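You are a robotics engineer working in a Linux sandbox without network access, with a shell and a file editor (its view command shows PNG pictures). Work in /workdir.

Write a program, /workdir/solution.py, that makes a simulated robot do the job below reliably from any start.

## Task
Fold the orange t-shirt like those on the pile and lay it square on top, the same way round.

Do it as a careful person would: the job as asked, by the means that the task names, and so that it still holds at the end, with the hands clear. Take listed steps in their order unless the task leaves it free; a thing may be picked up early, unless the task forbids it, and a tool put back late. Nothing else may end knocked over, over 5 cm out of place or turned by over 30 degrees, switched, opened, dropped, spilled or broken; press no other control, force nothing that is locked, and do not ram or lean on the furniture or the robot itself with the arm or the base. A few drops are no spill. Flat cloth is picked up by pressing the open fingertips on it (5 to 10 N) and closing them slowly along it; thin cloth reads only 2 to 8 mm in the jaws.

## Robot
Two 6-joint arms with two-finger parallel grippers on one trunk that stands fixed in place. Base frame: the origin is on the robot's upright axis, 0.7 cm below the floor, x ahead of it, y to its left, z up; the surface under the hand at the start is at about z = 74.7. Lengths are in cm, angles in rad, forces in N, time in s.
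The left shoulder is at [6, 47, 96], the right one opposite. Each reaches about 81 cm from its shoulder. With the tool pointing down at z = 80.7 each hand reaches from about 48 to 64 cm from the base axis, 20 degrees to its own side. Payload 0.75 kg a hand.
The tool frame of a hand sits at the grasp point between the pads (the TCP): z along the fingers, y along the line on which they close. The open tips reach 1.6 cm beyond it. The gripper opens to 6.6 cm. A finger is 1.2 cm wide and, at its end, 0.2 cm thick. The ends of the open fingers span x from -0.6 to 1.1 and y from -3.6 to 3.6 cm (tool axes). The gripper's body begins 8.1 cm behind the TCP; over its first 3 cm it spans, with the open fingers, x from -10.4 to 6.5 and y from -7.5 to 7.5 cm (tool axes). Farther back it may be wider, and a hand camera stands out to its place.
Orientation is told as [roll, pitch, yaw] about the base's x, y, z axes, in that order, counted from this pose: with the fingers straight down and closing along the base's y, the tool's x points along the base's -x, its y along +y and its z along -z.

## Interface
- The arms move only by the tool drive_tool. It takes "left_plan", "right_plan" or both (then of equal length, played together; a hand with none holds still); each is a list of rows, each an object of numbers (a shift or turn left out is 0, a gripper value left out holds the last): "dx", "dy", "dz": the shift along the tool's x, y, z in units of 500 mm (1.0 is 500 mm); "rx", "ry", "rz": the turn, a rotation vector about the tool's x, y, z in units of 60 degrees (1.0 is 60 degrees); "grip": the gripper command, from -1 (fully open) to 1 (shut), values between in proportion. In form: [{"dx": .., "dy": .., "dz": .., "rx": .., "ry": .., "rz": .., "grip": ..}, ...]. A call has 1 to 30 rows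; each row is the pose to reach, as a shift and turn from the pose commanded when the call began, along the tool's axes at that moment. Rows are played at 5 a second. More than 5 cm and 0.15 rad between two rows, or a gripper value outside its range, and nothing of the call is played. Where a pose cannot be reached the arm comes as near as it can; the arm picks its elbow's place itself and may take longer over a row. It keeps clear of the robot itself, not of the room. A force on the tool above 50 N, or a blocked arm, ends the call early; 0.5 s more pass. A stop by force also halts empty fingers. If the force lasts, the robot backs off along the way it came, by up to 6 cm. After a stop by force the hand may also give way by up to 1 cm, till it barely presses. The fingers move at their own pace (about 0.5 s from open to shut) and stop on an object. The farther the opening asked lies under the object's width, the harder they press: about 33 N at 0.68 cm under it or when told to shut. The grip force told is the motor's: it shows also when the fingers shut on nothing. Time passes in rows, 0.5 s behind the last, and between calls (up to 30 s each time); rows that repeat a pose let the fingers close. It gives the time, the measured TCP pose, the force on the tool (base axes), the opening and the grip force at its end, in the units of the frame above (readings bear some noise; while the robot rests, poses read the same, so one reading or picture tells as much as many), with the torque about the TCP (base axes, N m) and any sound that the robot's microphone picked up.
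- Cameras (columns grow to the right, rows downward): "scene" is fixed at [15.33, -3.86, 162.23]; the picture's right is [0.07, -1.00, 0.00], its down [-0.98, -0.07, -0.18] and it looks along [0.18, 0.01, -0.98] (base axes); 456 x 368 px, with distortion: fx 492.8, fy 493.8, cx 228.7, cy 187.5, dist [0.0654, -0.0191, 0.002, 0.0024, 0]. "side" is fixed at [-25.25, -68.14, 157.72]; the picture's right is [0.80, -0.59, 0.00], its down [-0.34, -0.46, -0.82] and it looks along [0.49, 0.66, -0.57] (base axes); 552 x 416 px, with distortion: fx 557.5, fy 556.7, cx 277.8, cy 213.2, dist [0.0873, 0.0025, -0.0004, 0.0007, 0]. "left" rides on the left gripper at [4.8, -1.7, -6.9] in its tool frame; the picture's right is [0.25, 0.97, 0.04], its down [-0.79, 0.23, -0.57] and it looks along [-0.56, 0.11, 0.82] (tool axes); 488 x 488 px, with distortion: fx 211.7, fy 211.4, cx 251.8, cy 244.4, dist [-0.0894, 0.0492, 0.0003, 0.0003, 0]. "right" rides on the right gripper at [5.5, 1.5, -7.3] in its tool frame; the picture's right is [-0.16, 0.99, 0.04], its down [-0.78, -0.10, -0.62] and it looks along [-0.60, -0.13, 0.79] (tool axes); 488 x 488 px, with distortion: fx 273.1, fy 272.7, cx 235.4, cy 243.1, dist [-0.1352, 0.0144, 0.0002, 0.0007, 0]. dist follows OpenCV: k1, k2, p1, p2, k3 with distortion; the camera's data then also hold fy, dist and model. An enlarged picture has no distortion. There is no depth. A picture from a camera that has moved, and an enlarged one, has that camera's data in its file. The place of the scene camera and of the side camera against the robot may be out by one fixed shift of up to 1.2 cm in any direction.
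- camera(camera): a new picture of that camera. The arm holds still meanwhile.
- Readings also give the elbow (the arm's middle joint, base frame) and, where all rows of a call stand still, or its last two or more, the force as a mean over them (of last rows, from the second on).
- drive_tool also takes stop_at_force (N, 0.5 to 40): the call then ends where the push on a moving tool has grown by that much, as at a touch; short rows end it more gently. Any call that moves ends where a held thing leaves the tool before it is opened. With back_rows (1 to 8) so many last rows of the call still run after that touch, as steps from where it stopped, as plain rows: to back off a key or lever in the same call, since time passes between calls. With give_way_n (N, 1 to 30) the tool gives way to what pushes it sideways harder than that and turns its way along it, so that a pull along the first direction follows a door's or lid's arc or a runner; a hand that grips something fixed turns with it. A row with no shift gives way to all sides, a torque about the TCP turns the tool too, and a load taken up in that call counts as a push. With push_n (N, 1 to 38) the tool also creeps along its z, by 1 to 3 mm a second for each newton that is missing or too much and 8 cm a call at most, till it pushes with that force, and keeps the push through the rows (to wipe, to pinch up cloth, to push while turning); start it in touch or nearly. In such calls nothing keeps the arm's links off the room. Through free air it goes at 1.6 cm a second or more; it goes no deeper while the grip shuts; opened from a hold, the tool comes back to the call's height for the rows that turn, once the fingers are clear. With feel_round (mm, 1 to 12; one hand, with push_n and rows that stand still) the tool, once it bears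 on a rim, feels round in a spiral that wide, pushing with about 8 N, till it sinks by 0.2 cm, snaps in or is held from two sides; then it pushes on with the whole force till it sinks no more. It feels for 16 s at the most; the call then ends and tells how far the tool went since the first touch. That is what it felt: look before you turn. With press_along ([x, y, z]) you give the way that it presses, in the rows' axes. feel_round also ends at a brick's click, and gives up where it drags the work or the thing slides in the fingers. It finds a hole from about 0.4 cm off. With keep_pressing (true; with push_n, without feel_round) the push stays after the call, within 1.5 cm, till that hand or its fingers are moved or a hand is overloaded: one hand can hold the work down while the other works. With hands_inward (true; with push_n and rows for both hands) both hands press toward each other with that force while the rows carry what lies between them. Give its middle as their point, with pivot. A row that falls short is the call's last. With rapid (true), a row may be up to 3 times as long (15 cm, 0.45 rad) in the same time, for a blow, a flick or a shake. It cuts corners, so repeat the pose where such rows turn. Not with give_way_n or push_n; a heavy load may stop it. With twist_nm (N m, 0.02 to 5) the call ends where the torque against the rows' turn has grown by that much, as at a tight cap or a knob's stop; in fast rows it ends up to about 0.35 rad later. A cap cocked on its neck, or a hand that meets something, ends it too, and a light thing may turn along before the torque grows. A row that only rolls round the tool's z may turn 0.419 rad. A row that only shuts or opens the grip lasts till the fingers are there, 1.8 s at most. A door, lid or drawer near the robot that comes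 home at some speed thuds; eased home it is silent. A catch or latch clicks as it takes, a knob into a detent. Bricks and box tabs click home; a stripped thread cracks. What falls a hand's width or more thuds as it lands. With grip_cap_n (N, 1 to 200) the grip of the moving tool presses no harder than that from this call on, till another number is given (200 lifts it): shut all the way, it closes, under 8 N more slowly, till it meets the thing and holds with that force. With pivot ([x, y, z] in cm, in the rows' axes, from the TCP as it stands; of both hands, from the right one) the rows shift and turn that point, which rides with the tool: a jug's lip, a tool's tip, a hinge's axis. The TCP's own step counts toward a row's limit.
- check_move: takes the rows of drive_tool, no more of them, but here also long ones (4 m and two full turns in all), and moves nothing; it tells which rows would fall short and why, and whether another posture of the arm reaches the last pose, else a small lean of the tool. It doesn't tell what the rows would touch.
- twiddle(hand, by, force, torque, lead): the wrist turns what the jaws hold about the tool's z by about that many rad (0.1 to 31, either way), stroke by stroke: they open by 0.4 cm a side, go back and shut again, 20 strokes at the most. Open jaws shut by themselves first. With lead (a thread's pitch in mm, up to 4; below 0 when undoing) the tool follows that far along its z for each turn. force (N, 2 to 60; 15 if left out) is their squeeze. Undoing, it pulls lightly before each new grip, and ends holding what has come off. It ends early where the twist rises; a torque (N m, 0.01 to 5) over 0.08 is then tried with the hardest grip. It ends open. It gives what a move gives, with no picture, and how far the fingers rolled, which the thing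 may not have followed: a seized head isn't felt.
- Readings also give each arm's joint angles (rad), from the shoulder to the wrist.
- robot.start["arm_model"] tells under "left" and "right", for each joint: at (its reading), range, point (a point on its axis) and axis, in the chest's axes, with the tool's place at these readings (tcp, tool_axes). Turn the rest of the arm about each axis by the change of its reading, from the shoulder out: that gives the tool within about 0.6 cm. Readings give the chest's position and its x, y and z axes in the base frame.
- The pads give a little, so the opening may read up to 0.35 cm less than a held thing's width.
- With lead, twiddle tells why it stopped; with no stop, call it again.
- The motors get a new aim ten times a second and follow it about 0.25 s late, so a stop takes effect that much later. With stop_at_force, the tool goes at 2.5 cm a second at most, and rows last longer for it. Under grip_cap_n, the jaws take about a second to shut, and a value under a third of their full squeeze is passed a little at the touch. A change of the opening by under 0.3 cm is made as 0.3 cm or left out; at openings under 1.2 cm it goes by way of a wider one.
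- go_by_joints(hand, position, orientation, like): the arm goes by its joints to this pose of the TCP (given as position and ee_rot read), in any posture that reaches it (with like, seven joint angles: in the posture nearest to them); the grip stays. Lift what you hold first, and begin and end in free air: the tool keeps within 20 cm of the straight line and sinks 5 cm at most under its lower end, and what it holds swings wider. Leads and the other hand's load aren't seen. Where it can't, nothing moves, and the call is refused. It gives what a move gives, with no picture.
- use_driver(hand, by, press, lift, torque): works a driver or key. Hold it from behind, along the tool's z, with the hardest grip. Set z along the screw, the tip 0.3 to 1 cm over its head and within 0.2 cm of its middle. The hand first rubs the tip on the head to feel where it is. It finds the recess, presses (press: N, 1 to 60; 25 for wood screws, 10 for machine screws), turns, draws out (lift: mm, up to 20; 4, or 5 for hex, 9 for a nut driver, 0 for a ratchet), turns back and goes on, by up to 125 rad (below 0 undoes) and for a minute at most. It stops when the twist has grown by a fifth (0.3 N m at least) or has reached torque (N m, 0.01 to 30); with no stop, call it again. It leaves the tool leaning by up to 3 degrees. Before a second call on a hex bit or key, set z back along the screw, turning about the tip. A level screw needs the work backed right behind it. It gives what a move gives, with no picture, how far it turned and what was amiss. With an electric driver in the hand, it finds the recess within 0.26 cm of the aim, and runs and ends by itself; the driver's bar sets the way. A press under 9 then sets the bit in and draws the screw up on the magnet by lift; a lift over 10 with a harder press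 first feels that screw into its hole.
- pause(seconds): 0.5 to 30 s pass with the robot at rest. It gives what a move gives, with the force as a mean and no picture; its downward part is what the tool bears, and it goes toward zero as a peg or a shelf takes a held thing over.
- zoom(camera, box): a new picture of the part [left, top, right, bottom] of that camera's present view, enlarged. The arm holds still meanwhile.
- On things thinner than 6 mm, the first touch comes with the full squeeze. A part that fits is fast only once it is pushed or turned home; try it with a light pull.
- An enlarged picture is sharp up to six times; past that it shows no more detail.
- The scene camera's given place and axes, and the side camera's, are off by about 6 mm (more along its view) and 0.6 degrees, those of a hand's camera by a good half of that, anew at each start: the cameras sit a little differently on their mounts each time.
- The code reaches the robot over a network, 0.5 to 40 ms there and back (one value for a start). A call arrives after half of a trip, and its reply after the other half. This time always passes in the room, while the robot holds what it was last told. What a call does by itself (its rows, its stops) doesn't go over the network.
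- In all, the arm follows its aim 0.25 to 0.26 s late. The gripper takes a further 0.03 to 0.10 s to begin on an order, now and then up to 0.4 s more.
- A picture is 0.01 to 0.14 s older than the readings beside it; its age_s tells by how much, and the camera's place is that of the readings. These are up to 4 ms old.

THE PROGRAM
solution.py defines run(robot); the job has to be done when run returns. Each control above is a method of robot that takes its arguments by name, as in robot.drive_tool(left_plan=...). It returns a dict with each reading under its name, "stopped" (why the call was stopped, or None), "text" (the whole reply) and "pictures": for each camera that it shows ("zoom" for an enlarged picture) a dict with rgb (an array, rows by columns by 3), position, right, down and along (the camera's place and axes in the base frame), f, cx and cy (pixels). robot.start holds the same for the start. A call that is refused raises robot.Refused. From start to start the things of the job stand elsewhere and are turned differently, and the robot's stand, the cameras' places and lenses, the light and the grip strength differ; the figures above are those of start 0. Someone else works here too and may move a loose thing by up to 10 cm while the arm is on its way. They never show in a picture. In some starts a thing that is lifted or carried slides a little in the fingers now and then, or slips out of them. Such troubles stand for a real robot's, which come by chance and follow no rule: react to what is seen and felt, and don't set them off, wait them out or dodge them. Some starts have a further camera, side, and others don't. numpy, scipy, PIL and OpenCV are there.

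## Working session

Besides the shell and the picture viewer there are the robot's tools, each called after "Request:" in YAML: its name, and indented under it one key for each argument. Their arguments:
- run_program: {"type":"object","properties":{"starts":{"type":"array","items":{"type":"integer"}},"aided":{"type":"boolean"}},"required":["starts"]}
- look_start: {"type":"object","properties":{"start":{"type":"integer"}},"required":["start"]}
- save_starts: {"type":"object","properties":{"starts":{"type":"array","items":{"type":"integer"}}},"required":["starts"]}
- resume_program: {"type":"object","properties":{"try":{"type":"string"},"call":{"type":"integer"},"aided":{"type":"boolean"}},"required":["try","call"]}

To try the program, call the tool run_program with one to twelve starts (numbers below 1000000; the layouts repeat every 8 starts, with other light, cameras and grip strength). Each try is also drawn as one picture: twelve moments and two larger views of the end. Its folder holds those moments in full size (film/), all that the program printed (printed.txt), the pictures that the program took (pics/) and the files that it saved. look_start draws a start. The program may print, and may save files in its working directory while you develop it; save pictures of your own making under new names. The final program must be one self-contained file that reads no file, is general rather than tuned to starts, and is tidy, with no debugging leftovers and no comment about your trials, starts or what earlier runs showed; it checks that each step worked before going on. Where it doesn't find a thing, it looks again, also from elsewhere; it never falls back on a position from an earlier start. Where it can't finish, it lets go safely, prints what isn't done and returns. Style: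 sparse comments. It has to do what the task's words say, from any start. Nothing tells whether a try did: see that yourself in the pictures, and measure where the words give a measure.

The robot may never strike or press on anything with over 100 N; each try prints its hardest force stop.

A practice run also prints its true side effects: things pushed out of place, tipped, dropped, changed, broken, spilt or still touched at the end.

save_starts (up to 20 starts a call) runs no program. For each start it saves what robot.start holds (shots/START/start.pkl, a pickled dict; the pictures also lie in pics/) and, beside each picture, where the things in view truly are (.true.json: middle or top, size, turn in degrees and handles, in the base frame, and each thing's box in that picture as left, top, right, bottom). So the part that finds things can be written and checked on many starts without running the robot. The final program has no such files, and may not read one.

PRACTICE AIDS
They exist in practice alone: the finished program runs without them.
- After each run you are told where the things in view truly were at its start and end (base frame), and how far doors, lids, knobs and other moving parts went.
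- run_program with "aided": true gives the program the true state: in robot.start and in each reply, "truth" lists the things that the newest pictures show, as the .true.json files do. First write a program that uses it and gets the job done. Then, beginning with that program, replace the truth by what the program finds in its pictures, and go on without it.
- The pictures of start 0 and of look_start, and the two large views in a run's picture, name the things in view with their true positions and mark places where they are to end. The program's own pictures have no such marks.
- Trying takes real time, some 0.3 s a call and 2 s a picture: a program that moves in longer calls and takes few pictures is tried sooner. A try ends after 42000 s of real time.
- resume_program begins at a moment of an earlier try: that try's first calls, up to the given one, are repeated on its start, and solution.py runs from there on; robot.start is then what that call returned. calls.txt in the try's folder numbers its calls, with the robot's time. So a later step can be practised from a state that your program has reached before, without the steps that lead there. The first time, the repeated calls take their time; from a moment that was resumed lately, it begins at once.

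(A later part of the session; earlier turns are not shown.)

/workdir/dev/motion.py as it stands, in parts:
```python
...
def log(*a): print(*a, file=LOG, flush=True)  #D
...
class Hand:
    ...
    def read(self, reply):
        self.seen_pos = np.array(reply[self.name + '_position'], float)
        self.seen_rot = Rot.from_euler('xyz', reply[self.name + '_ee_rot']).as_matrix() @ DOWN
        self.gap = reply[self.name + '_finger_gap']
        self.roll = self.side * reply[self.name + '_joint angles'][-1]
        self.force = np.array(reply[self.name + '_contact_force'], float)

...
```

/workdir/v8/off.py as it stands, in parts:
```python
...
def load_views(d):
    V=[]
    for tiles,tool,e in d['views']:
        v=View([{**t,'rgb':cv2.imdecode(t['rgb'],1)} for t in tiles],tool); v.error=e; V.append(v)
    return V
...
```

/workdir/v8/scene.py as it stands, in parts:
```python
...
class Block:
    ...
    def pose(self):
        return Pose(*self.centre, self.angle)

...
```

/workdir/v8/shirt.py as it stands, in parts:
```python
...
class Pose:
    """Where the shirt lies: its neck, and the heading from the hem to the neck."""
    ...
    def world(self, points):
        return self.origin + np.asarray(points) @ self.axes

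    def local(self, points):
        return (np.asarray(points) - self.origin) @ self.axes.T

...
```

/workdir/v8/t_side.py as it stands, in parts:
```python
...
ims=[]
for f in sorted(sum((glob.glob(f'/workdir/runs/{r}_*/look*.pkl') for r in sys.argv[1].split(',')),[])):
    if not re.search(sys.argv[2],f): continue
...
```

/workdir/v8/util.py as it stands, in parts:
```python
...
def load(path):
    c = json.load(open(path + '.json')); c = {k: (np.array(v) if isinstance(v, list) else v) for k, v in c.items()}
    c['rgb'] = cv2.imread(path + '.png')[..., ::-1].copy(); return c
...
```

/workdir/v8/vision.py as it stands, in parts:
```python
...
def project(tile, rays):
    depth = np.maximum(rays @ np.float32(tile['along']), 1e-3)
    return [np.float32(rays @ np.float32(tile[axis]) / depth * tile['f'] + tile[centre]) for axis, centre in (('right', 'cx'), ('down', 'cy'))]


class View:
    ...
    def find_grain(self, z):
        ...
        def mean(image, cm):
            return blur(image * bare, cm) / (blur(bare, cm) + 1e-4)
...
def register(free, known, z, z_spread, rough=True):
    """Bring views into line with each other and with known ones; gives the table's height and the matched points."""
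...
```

View /workdir/m.png

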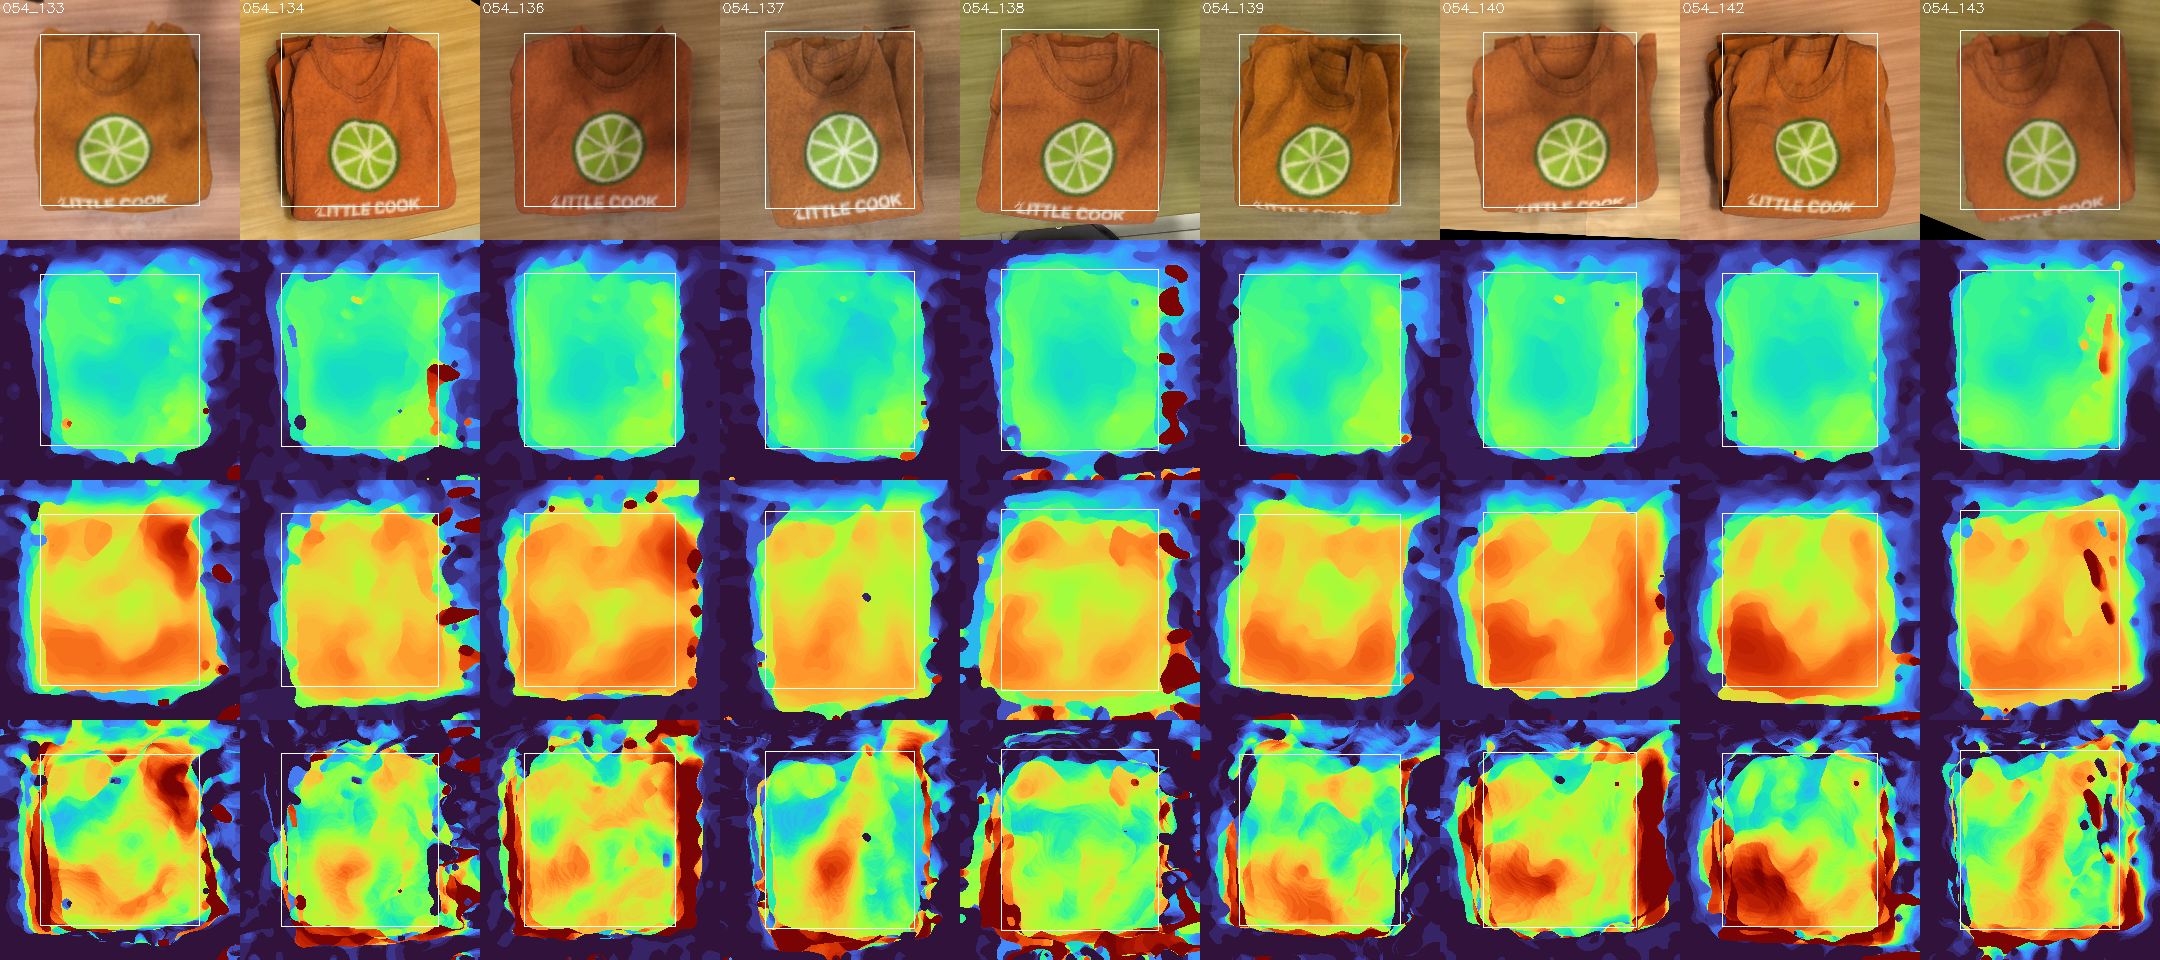

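```bash
cd /workdir/dev; for s in 133 134 136 137 138 139 140 142 143; do echo == $s; grep -A2 -E "^LOOK [0-9]+ (top|pushed)" ../runs/054_start$s/log.txt | grep -E "true" | cut -c1-200; done; grep -B14 -m1 SETBACK ../runs/054_start132/log.txt | cut -c1-420; grep -E "^half|^strip|^sleeve|^corner|^packet" ../runs/054_start135/log.txt ../runs/054_start141/log.txt -h | cut -c1-280; python3 - <<'E'
import glob,cv2,numpy as np
ims=[]
for s in (133,134,136,137,138,139,140,142,143):
    f=cv2.imread(f'/workdir/runs/054_start{s}/film.png'); 
    if s==133: print(f.shape, sorted(glob.glob(f'/workdir/runs/054_start{s}/film/*')))
    im=cv2.resize(cv2.imread(glob.glob(f'/workdir/runs/054_start{s}/snap*_end.jpg')[0]),(360,360),interpolation=cv2.INTER_AREA); cv2.putText(im,str(s),(2,12),0,.45,(255,255,255),1); ims.append(im)
ims.append(ims[0]*0)
cv2.imwrite('/workdir/m.png',np.vstack([np.hstack(ims[:5]),np.hstack(ims[5:])]))
E
```

```text
== 133
 true [[-11.0, 10.0], [-8.5, -10.9], [11.8, -6.9], [11.0, 10.6]] pile [[-9.5, 8.5], [-8.5, -10.1], [9.7, -9.3], [10.8, 9.5]] neck [10.25  1.26] thick 5.4
 true [[-10.6, 10.1], [-8.9, -10.7], [11.7, -6.9], [11.0, 10.5]] pile [[-8.9, 8.7], [-8.8, -9.9], [9.5, -9.3], [10.6, 9.5]] neck [10.3   1.31] thick 5.4
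== 134
 true [[-10.7, -11.3], [8.4, -8.0], [8.2, 8.9], [-11.9, 8.8]] pile [[-8.6, -9.7], [9.2, -9.5], [11.1, 9.1], [-8.8, 9.1]] neck [9.76 0.85] thick 3.0
 true [[-11.1, 9.5], [-12.3, -9.6], [9.2, -7.4], [9.2, 7.8]] pile [[-7.4, 10.3], [-9.9, -8.3], [8.0, -10.5], [12.1, 7.7]] neck [ 9.77 -0.42] thick 2.9
== 136
 true [[-10.9, -10.2], [11.4, -7.6], [9.2, 9.1], [-11.0, 10.2]] pile [[-9.4, -9.4], [8.6, -9.8], [11.8, 8.5], [-9.3, 9.2]] neck [10.48 -2.68] thick 4.2
 true [[-10.5, 10.4], [-11.2, -9.8], [11.8, -7.8], [9.2, 9.7]] pile [[-8.6, 9.5], [-9.7, -8.8], [8.5, -10.1], [12.2, 8.1]] neck [10.86 -2.46] thick 3.5
 true [[-10.2, 11.0], [-10.5, -9.7], [11.7, -7.8], [9.8, 9.5]] pile [[-8.5, 10.1], [-9.9, -8.3], [8.0, -10.6], [12.6, 7.2]] neck [10.93 -2.59] thick 3.5
== 137
 true [[-13.0, 8.1], [-10.8, -10.4], [10.6, -9.9], [7.6, 10.4]] pile [[-9.2, -9.3], [8.8, -9.8], [11.8, 8.5], [-9.2, 9.2]] neck [8.94 1.23] thick 3.0
 true [[-11.4, -9.9], [11.3, -9.4], [8.1, 9.8], [-12.6, 7.7]] pile [[-10.0, -8.7], [8.4, -10.2], [12.1, 8.1], [-8.3, 9.8]] neck [9.07 0.54] thick 3.1
== 138
 true [[-12.7, -9.4], [9.2, -8.4], [8.8, 7.7], [-11.2, 12.0]] pile [[-8.8, -9.4], [8.9, -9.8], [11.6, 8.5], [-9.5, 9.2]] neck [ 8.67 -0.84] thick 2.9
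 true [[-11.3, 11.3], [-12.4, -9.9], [9.8, -7.9], [9.4, 7.7]] pile [[-9.7, 8.5], [-8.4, -9.5], [9.6, -9.1], [11.1, 9.3]] neck [8.71 0.42] thick 2.8
 true [[-11.6, 11.4], [-11.7, -9.9], [9.8, -7.7], [9.4, 7.8]] pile [[-10.0, 8.6], [-10.5, -7.2], [9.5, -9.3], [11.2, 9.1]] neck [8.65 0.62] thick 2.8
== 139
 true [[-11.1, -8.8], [8.9, -10.7], [12.0, 7.1], [-10.4, 10.2]] pile [[-9.6, 9.1], [-8.9, -9.6], [9.4, -9.5], [11.3, 8.9]] neck [ 7.51 -2.78] thick 3.2
 true [[-10.8, -9.4], [9.7, -10.4], [11.4, 8.1], [-10.6, 9.8]] pile [[-8.5, -10.2], [10.1, -8.7], [10.4, 9.8], [-9.4, 8.6]] neck [ 7.9  -2.61] thick 3.3
== 140
 true [[-10.3, 9.9], [-10.1, -11.1], [9.6, -12.4], [7.8, 8.8]] pile [[-10.1, -8.5], [10.9, -7.9], [12.3, 7.4], [-8.5, 10.1]] neck [10.59 -1.27] thick 3.7
 true [[-10.8, 9.5], [-9.7, -11.3], [10.5, -12.0], [8.3, 8.8]] pile [[-8.7, 9.7], [-9.8, -8.7], [11.4, -7.4], [11.9, 8.0]] neck [10.82 -0.57] thick 3.2
 true [[-10.2, 10.3], [-10.4, -10.7], [9.0, -12.8], [9.0, 8.3]] pile [[-7.9, 10.4], [-10.4, -8.1], [7.6, -10.7], [12.6, 7.2]] neck [10.77 -1.2 ] thick 3.4
== 142
 true [[-11.3, -10.4], [9.0, -9.3], [8.5, 9.0], [-11.1, 10.2]] pile [[-9.0, -9.1], [9.1, -9.7], [11.7, 8.6], [-9.2, 9.4]] neck [10.34 -0.91] thick 4.5
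 true [[-11.1, 9.4], [-11.2, -10.8], [9.3, -9.2], [8.3, 9.0]] pile [[-9.1, 9.0], [-8.8, -9.4], [9.4, -9.3], [11.4, 9.0]] neck [10.33 -0.86] thick 4.7
== 143
 true [[-13.0, 6.7], [-9.9, -12.1], [11.7, -8.9], [9.5, 10.0]] pile [[-9.7, 9.4], [-9.2, -9.4], [9.1, -9.9], [11.7, 8.3]] neck [7.39 2.21] thick 3.5
 true [[-12.7, 7.3], [-10.5, -11.6], [11.6, -9.3], [10.0, 9.6]] pile [[-8.9, 9.8], [-9.5, -9.0], [9.0, -10.1], [11.9, 8.1]] neck [7.57 1.91] thick 3.3
 true [[-11.5, 9.2], [-11.0, -9.1], [10.7, -10.2], [11.1, 8.5]] pile [[-8.2, 10.8], [-10.1, -7.9], [7.6, -11.3], [12.6, 6.6]] neck [7.74 1.36] thick 3.3
 snap slid [[31.0, 25.2, 75.6], [33.2, 20.2, 75.9], [40.6, 19.9, 74.9], [46.4, 31.8, 76.3]] [32.3, 17.8, 74.1] [6.57, 6.59]
 snap slid [[31.0, 25.2, 75.6], [33.2, 20.2, 75.9], [40.6, 19.9, 74.9], [46.5, 31.8, 76.3]] [32.3, 17.8, 74.1] [6.57, 6.59]
  l t440.1 (36s) cmd [36.7 29.9 76.2] err [-0. -0. -0.] F [-2.   2.3 -0.1] gap 3.02 
  r t440.1 (36s) cmd [38.2 18.  79.2] err [-0. -0. -0.] F [-7.2 -9.5  3.8] gap 3.04 
  ! None ['right hand out of reach, approached as far as the arm can: row 4 (row 4: joint 2 at its end (1 is at the shoulder); short by 0.3 cm and 0.035 rad)']
tips [([0.3, 5.9], -0.07, -4.2), ([0.8, -5.1], 2.99, -0.1)]
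 snap shut [[30.5, 24.5, 75.6], [32.9, 20.0, 75.9], [40.2, 20.4, 76.0], [46.1, 31.6, 76.2]] [32.6, 17.3, 74.2] [3.02, 3.04]
 snap shut [[30.5, 24.5, 75.6], [32.9, 20.1, 75.9], [40.2, 20.4, 76.0], [46.1, 31.6, 76.2]] [32.6, 17.3, 74.2] [3.02, 3.04]
 snap shut [[30.5, 24.5, 75.6], [32.9, 20.1, 75.9], [40.2, 20.4, 76.0], [46.1, 31.6, 76.3]] [32.5, 17.3, 74.2] [3.02, 3.04]
  l t441.9 (62s) cmd [36.4 30.8 81. ] err [ 0.3 -0.4 -0.1] F [ 3.6 -0.5 -5.9] gap 0.73 
  r t441.9 (62s) cmd [38.1 16.8 81. ] err [-1.  -0.1 -2.2] F [ 0.6  0.3 -5. ] gap 0.59 
  l t443.8 (66s) cmd [43.3 31.2 89.4] err [-0. -0. -0.] F [-1.1 -1.6 -3.9] gap 0.73 
  r t443.8 (66s) cmd [43.6 17.8 89. ] err [-0. -0. -0.] F [-8.  -9.9  2.8] gap 0.59 
  ! None ['right hand out of reach, approached as far as the arm can: row 6 (row 6: joint 2 at its end (1 is at the shoulder); short by 1.0 cm and 0.052 rad)']
SETBACK an arm could not follow
sleeve 1 [[-13.5  20.5]] 9.055077113840952 [[58.03 -1.74]]
sleeve -1 [[-14.5 -19.8]] 9.055077113840952 [[56.85  2.29]]
half [[10.9, 10.6, 10.5, 10.2, 10.0, 9.9, 9.6], [10.6, 10.3, 10.0, 9.8, 9.6, 9.4, 9.1]] 9.055077113840952
corner 1 [[-42.73  11.48]] [[-43.3    4.23]]
corner -1 [[-44.61 -12.27]] [[-43.7   -3.44]]
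strip [74.05  1.6 ] 2.661027642457621 widths [17.7 18.7 19.8 20.7 22.1 22.6 22.5 21.9 21.2 20.7 19.9 19.1 19. ] middles [-0.75 -0.55 -0.3  -0.05  0.15  0.   -0.15  0.05  0.   -0.05  0.05  0.05 -0.1 ] hems [-48.  -48.1]
sleeve 1 [[-12.5  17. ]] 9.032162496831791 [[59.46  3.9 ]]
sleeve -1 [[-16.  -19.4]] 9.032162496831791 [[55.95  4.  ]]
half [[10.4, 10.1, 10.0, 10.1, 10.0, 9.7, 9.6], [10.9, 10.8, 10.7, 10.7, 11.4, 12.0, 12.3]] 9.032162496831791
corner 1 [[-41.59  12.81]] [[-43.7    2.86]]
corner -1 [[-44.72  -9.28]] [[-43.9   -6.39]]
strip [74.83  2.57] 1.6083778147771923 widths [20.2 20.9 21.1 21.3 21.4 21.1 21.3 21.1 20.9 20.3 21.1 21.7 21.9] middles [-0.2  -0.35 -0.25 -0.15  0.    0.05  0.25  0.25  0.25  0.25 -0.05 -0.55 -0.75] hems [-49.  -48.6]
packet [55.79  1.73] 2.733830626641318 size 24.9 21.7 fill 0.95 [[11.9, 12.5, 12.3, 12.3, 12.4, 12.5, 13.0, 13.1], [-11.9, -12.0, -12.1, -12.2, -12.1, -12.2, -12.2, -12.3]] [[10.9, 11.1, 10.9, 10.9, 11.0, 10.9, 10.7, 10.6], [-10.4, -10.6, -10.5, -11.0, -11.3, -11.5, -11.0, -10.0]
packet [52.98 23.96] -91.7597989421875 size 24.9 22.5 fill 0.96 [[13.0, 12.8, 12.4, 12.5, 12.5, 12.6, 12.6, 12.5], [-11.8, -12.1, -12.1, -12.3, -12.2, -12.3, -12.1, -12.4]] [[11.5, 11.4, 11.4, 10.9, 11.2, 11.3, 11.3, 11.2], [-10.7, -10.9, -11.0, -11.3, -11.7, -11.8, -11.7, -10.6]
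(1000, 1280, 3) ['/workdir/runs/054_start133/film/00_0s.png', '/workdir/runs/054_start133/film/01_42s.png', '/workdir/runs/054_start133/film/02_85s.png', '/workdir/runs/054_start133/film/03_110s.png', '/workdir/runs/054_start133/film/04_139s.png', '/workdir/runs/054_start133/film/05_178s.png', '/workdir/runs/054_start133/film/06_254s.png', '/workdir/runs/054_start133/film/07_318s.png', '/workdir/runs/054_start133/film/08_393s.png', '/workdir/runs/054_start133/film/09_463s.png', '/workdir/runs/054_start133/film/10_524s.png', '/workdir/runs/054_start133/film/11_578s.png']
```

View /workdir/runs/054_start142/film.png

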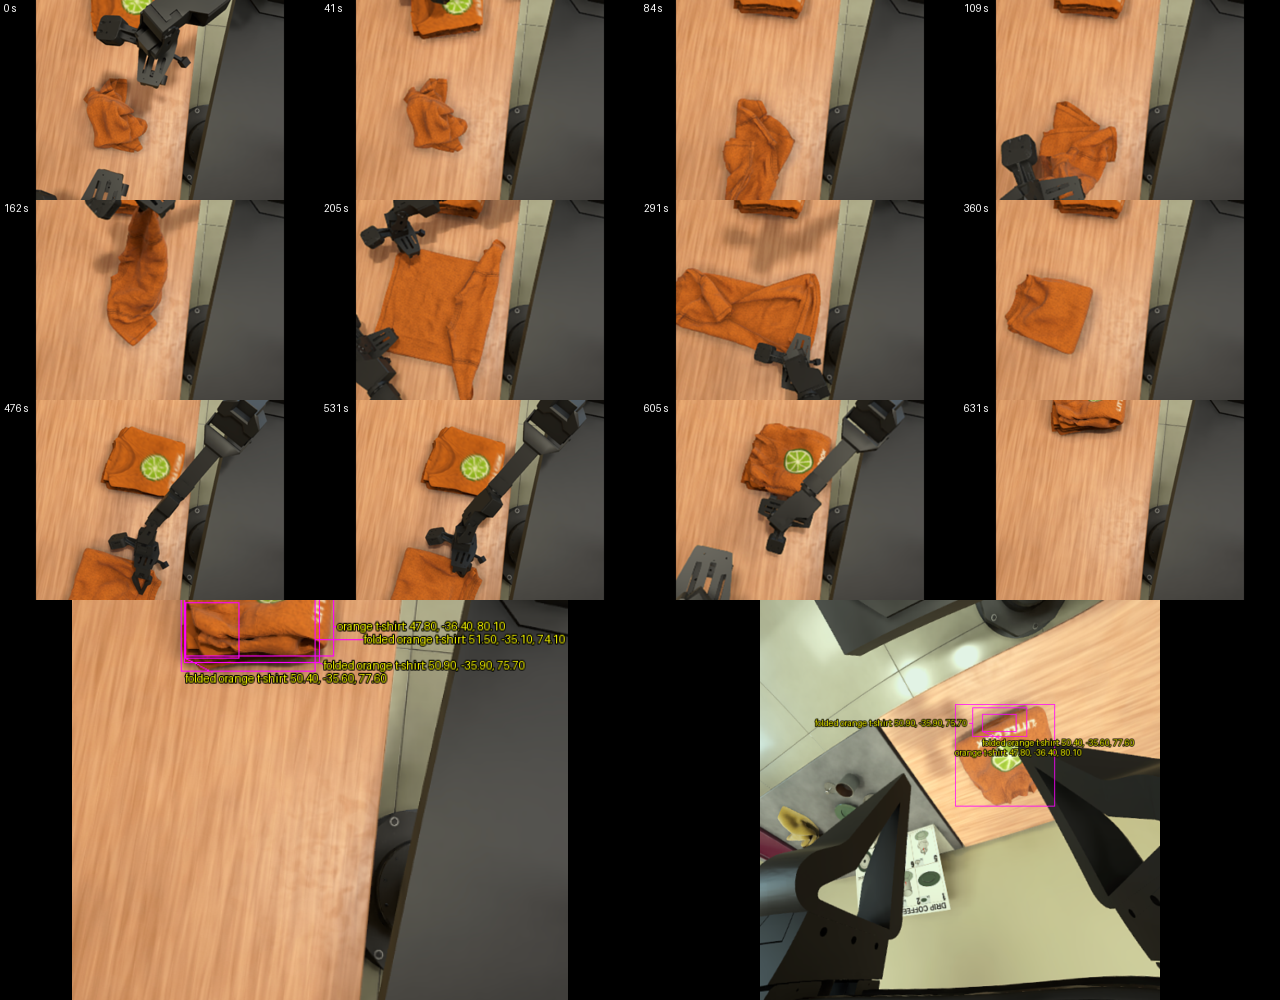

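```bash
cd /workdir/dev; python3 - <<'E'
exec(open('/workdir/dev/off.py').read())
for i,f in enumerate(sorted(glob.glob('/workdir/runs/05[34]_*/look*_top.pkl'))):
    d=pickle.load(open(f,'rb')); p=d['pile']; P=Pose(*p['centre'],p['angle'])
    if i==0:
        for t in d['truth'][:2]: print(t)
    T=sorted(d['truth'],key=lambda t:-t['top_z'])
    print(f[14:26],'%.1f %.1f'%(p['length'],p['width']),*[(P.local(t['centre'][:2]).round(1).tolist(),t.get('size')) for t in T if 't-shirt' in t['name']])
E
```

```text
{'name': 'orange t-shirt', 'centre': [38.2, -17.1, 81.1], 'corners': [[28.6, -27.2, 80.4], [49.9, -26.5, 81.1], [51.5, -10.1, 80.3], [29.5, -6.9, 80.4]], 'top_z': 83.6, 'own_corners': [[49.2, -16.0, 81.0], [47.0, -17.7, 80.6], [40.4, -17.8, 79.9], [39.9, -12.6, 80.0]], 'lies_open': 0.26, 'neck': [50.0, -15.7, 82.5]}
{'name': 'folded orange t-shirt', 'centre': [40.8, -16.5, 79.0], 'corners': [[31.4, -25.8, 78.4], [49.3, -26.3, 78.4], [52.6, -8.0, 79.6], [32.2, -7.4, 78.5]], 'top_z': 80.6}
053_start121 22.2 19.2 ([-1.8, -0.9], None) ([0.8, -0.2], None) ([0.6, -0.5], None) ([1.1, 0.2], None)
053_start122 21.6 19.2 ([1.2, -0.7], None) ([0.1, 0.5], None) ([0.4, -0.1], None) ([1.1, 0.6], None)
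053_start123 21.7 20.1 ([-0.8, -1.5], None) ([0.2, 0.2], None) ([0.6, -0.5], None) ([1.6, 0.1], None)
053_start124 22.1 19.2 ([0.2, -0.5], None) ([-0.8, 2.0], None) ([-0.6, 1.6], None) ([0.0, 2.3], None)
053_start125 21.6 18.8 ([0.3, -1.4], None) ([-0.9, 0.8], None) ([-1.4, -0.3], None) ([-0.6, 0.6], None)
053_start126 21.7 19.0 ([-0.2, -1.1], None) ([0.3, 0.3], None) ([0.5, -0.1], None)
053_start127 22.2 20.0 ([0.8, -1.1], None) ([0.3, 0.3], None) ([0.0, -0.7], None) ([0.5, -0.4], None)
054_start133 21.4 19.8 ([-0.5, 0.3], None) ([-0.2, -0.5], None) ([0.3, -0.8], None) ([1.2, 0.2], None)
054_start134 21.6 19.6 ([-1.6, -0.6], None) ([0.6, -0.3], None) ([0.9, -0.5], None)
054_start136 21.6 19.0 ([-0.8, 0.2], None) ([0.1, 0.4], None) ([0.4, -0.1], None) ([1.2, 0.6], None)
054_start137 22.1 18.6 ([-2.6, 0.4], None) ([-0.3, 0.1], None) ([-0.3, -0.1], None) ([0.2, 0.6], None)
054_start138 22.6 19.5 ([-2.3, 0.9], None) ([0.0, 0.5], None) ([0.2, -0.1], None) ([0.9, 0.6], None)
054_start139 21.4 20.2 ([-1.8, 0.6], None) ([-0.2, 0.4], None) ([0.4, -0.4], None) ([1.2, 0.2], None)
054_start140 21.9 19.1 ([-0.7, 1.4], None) ([0.6, 2.1], None) ([0.9, 1.6], None) ([1.6, 2.3], None)
054_start142 21.7 19.4 ([-3.1, -0.3], None) ([-0.4, -0.2], None) ([0.1, -0.6], None)
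054_start143 22.3 19.8 ([-1.7, -0.8], None) ([0.2, 0.1], None) ([-0.0, -1.1], None)
```

```bash
cd /workdir/dev; cat > t_corn.py <<'E'
exec(open('/workdir/dev/off.py').read())
PATCH = np.moveaxis(np.mgrid[15:-15:-1 / 12, 15:-15:-1 / 12], 0, -1)
cols=[]
for s in sys.argv[2:]:
    D=f'/workdir/runs/{sys.argv[1]}_start{s}'
    fs=sorted(glob.glob(D+'/look*.pkl'),key=lambda f:int(f.split('/look')[1].split('_')[0]))
    d=pickle.load(open(fs[0],'rb')); K=load_views(d); [v.find_grain(d['z']) for v in K]
    f=[g for g in fs if g.endswith('_top.pkl')][-1]; b=[g for g in fs[:fs.index(f)] if 'packet' in g][-1]; pose=None; col=[]
    for g in (b,f):
        d=pickle.load(open(g,'rb')); V=load_views(d); register(V[1:],K,d['z'],.01,rough=False)
        if pose is None: p=d['pile']; pose=Pose(*p['centre'],p['angle'])
        T=sorted([t for t in d['truth'] if 't-shirt' in t['name'] and abs(t['centre'][1]+16)<9],key=lambda t:-t['top_z'])
        best=V[4]; z=np.mean(np.array(T[0]['corners'])[:,2])
        rays=np.float32(best.rays(pose.world(PATCH).reshape(-1,2),z)).reshape(*PATCH.shape[:2],3); im=0
        for t in best.tiles: im=np.maximum(im,cv2.remap(t['rgb'],*project(t,rays),cv2.INTER_LINEAR))
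        rays=np.float32(V[2].rays(pose.world(PATCH).reshape(-1,2),z)).reshape(*PATCH.shape[:2],3); im2=0
        for t in V[2].tiles: im2=np.maximum(im2,cv2.remap(t['rgb'],*project(t,rays),cv2.INTER_LINEAR))
        im[220:]=im2[220:]; im=im[...,::-1].copy()
        px=lambda q:(int(180-12*q[1]),int(180-12*q[0]))
        cv2.rectangle(im,px((p['length']/2,p['width']/2)),px((-p['length']/2,-p['width']/2)),(255,255,255),1)
        for t in T[:1+(g==f)]:
            for c in t['corners']+[t['centre']]: cv2.circle(im,px(pose.local(c[:2])),3,(255,0,0) if 'folded' in t['name'] else (0,255,0),-1)
        cv2.putText(im,s,(2,12),0,.45,(255,255,255),1); col.append(im)
    cols.append(np.vstack(col))
cv2.imwrite('/workdir/m.png',np.hstack(cols))
E
timeout 500 python3 t_corn.py 054 133 136 137 140 142
```

```text
(no output)
```

View /workdir/m.png

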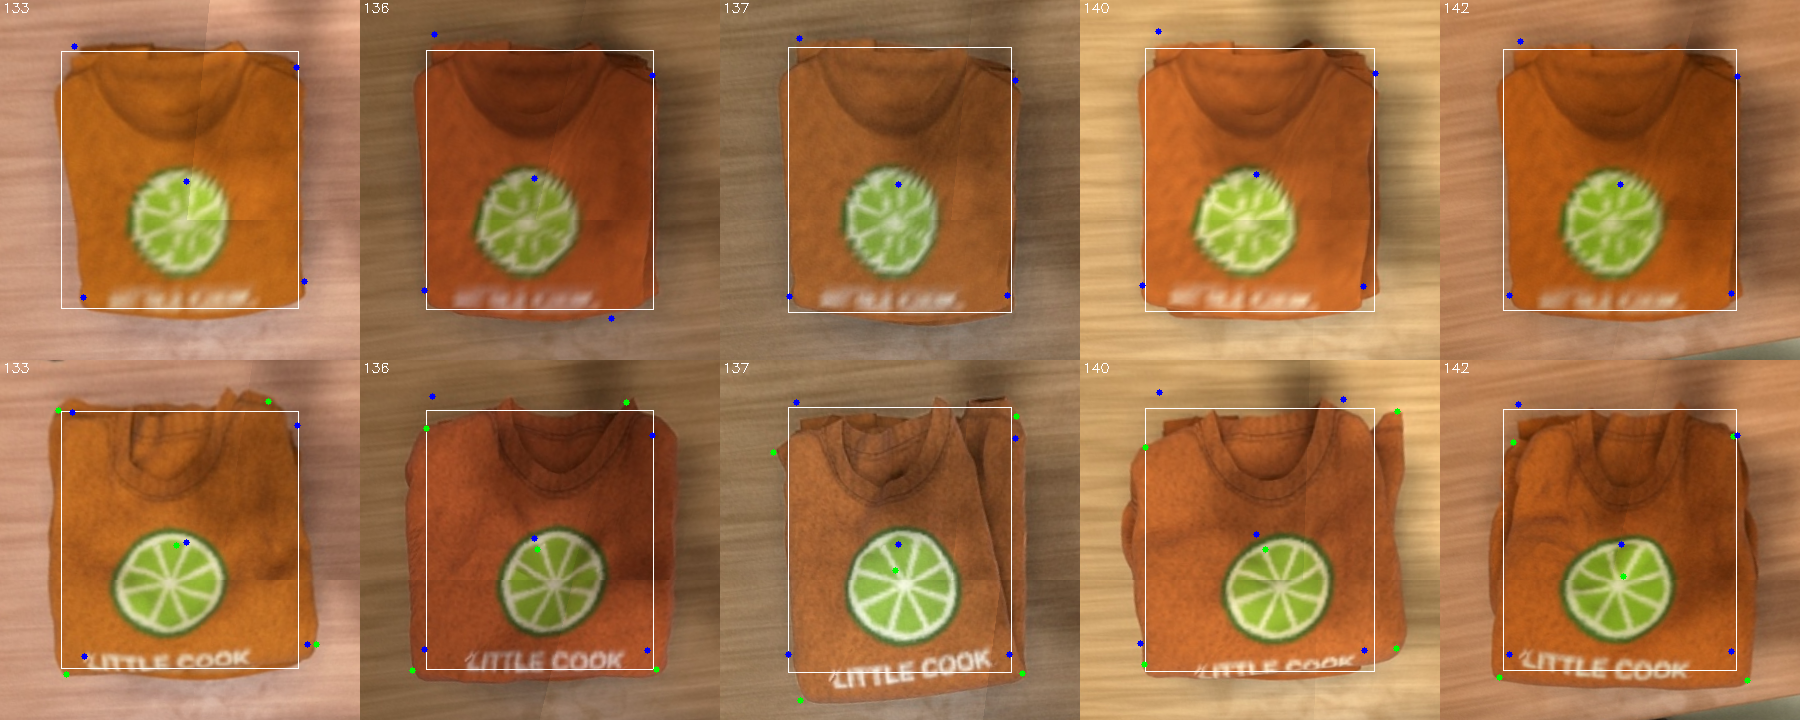

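```bash
cd /workdir/dev; python3 - <<'E'
import re,glob,numpy as np,pickle,os
from scipy import ndimage
np.set_printoptions(precision=1,suppress=True,linewidth=220)
num=lambda s:[float(x) for x in re.findall(r'-?\d+\.?\d*(?:e-?\d+)?',s)]
R=[]
for f in sorted(glob.glob('/workdir/runs/05[34]_*/log.txt')):
    L=open(f).read().split('\n')
    st=[l for l in L if l.startswith('strip')]
    if not st: continue
    w=np.array(num(st[0].split('widths')[1].split('middles')[0]))
    pk=[num(l.split('size')[1])[1] for l in L if l.startswith('packet')]
    h=num([l for l in L if l.startswith('half')][0]); 
    sl=[]
    for i,l in enumerate(L):
        if l.startswith('sleeve'):
            g=[x for x in L[i:i+14] if 'push_n' in x][-1]; sl.append((num(l)[1],abs(num(l)[2]),num(g.split('gap')[1])[0]))
    c=glob.glob('/tmp/st_'+f.split('/')[3]+'*'); fin=[np.nan]*4
    if c:
        H,I,p,E=pickle.load(open(c[0],'rb')); m=ndimage.binary_opening(H[1]>p['height']+.3,np.ones((7,7))); lab,n=ndimage.label(m); m=ndimage.binary_fill_holes(lab==lab[120,120])
        ws=m.sum(1)/8; fin=[ws[56:80].mean(),ws[100:140].mean(),ws[160:190].mean(),m[50:190].any(0).sum()/8]
    ck=[num(l) for l in L if l.startswith('CHECK')]
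    r=[w[:3].mean(),w[5:8].mean(),w[9:].mean(),w.max(),pk[0] if pk else np.nan,pk[2] if len(pk)>2 else np.nan,*fin,(ck[0][1]+ck[0][3]+p['width']) if ck else np.nan]; R.append(r)
    print(f[14:26],np.array(r),'| line %.1f'%h[-1],np.array([np.mean(h[:7]),np.mean(h[7:14])]),sl[:2])
print('hem waist chest max pk0 pk2 front mid rear ext sil'); print(np.nanmean(R,0),np.nanstd(R,0))
E
```

```text
053_start121 [17.2 19.4 16.9 19.7 17.9 18.2 22.3 19.9 23.8 24.6 20.2] | line 9.0 [9.7 7.4] [(-12.5, 16.4, 0.53), (-12.5, 16.7, 0.61)]
053_start122 [21.1 19.2 17.7 21.3 19.8 20.2 22.4 22.3 19.2 23.2 22.8] | line 9.0 [8.3 9.4] [(-12.5, 17.3, 0.34), (-16.5, 18.0, 0.25)]
053_start123 [18.4 19.5 17.8 19.7 19.4 19.9 22.2 23.3 23.6 25.1 22.2] | line 9.3 [8.8 9.2] [(-12.5, 17.1, 0.36), (-12.5, 15.6, 0.32)]
053_start124 [18.9 18.3 16.3 19.3 18.9 19.  22.8 21.7 20.1 23.9 22.1] | line 9.1 [7.6 9.2] [(-15.0, 19.7, 0.24), (-15.0, 19.0, 0.28)]
053_start125 [19.4 19.8 19.6 20.1 20.  20.1 24.7 23.9 21.3 26.4 24.4] | line 9.1 [ 9.2 10.4] [(-12.5, 19.1, 0.28), (-15.0, 20.1, 0.15)]
053_start126 [18.2 18.9 18.1 19.  19.4 19.5 21.2 21.3 22.  22.9 20.9] | line 8.9 [9.4 8.7] [(-12.5, 15.9, 0.27), (-14.0, 20.3, 0.21)]
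053_start127 [19.1 18.8 17.8 19.3 19.2 19.5 20.7 21.7 21.8 23.4 22.6] | line 9.0 [8.8 9.2] [(-14.0, 19.9, 0.27), (-14.5, 20.0, 0.19)]
053_start128 [20.6 20.7 19.8 21.1 20.   nan  nan  nan  nan  nan  nan] | line 8.9 [10.6  9.2] [(-12.5, 17.4, 0.24), (-15.5, 19.5, 0.28)]
053_start129 [17.  18.5 17.9 19.3 19.1 18.8  nan  nan  nan  nan  nan] | line 9.0 [9.4 8.5] [(-13.5, 19.3, 0.35), (-14.0, 19.8, 0.26)]
054_start132 [17.7 18.2 17.  18.7 17.9 18.6  nan  nan  nan  nan  nan] | line 9.1 [7.2 9.7] [(-12.5, 17.1, 0.32), (-17.5, 17.8, 0.25)]
054_start133 [19.7 20.2 19.8 20.3 20.  20.2 19.9 21.9 23.1 24.8 21.4] | line 9.0 [10.2  9.7] [(-12.5, 20.5, 0.33), (-13.0, 17.8, 0.22)]
054_start134 [17.  19.2 17.9 19.4 18.7 18.9 19.3 21.  23.  24.4 20.9] | line 9.0 [9.4 8.6] [(-12.5, 15.5, 0.32), (-12.5, 17.6, 0.34)]
054_start135 [18.7 22.3 19.7 22.6  nan  nan  nan  nan  nan  nan  nan] | line 9.1 [10.2  9.8] [(-13.5, 20.5, 0.42), (-14.5, 19.8, 0.18)]
054_start136 [18.5 19.9 20.  20.3 20.6 20.8 23.9 24.1 23.3 24.8 22.1] | line 8.9 [10.5  9.6] [(-12.5, 20.1, 0.3), (-15.5, 18.6, 0.26)]
054_start137 [18.5 17.6 16.2 18.7 18.7 18.9 20.2 21.1 20.1 21.9 19.9] | line 9.0 [7.5 9. ] [(-15.0, 20.3, 0.43), (-12.5, 18.3, 0.21)]
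054_start138 [18.9 20.4 19.6 20.7 19.8 19.7 22.5 22.5 26.2 27.1 23.2] | line 9.0 [9.6 9.9] [(-13.5, 18.8, 0.34), (-15.5, 18.2, 0.23)]
054_start139 [19.3 18.9 17.6 19.7 18.7 19.4 20.1 22.  20.9 23.1 21.1] | line 9.2 [9.8 8. ] [(-12.5, 18.5, 0.33), (-15.0, 19.3, 0.3)]
054_start140 [20.8 20.1 19.4 21.1 20.3 20.2 23.7 24.7 24.  26.5 23.3] | line 9.2 [10.   9.4] [(-13.0, 20.5, 0.26), (-14.5, 19.4, 0.26)]
054_start141 [20.7 21.2 21.2 21.9 21.7  nan  nan  nan  nan  nan  nan] | line 9.0 [10.  11.3] [(-12.5, 17.0, 0.22), (-16.0, 19.4, 0.37)]
054_start142 [17.8 19.3 18.4 19.5 19.2 20.2 19.7 22.6 22.9 26.2 21.6] | line 9.0 [10.3  8.3] [(-12.5, 20.5, 0.31), (-14.0, 20.4, 0.25)]
054_start143 [20.3 19.6 17.9 20.5 19.9 19.7 21.7 22.2 21.7 23.5 21.9] | line 9.1 [9.1 9. ] [(-14.0, 20.3, 0.28), (-12.5, 16.4, 0.32)]
hem waist chest max pk0 pk2 front mid rear ext sil
[18.9 19.5 18.4 20.1 19.5 19.5 21.7 22.3 22.3 24.5 21.9] [1.2 1.1 1.3 1.  0.9 0.7 1.6 1.2 1.7 1.5 1.1]
```

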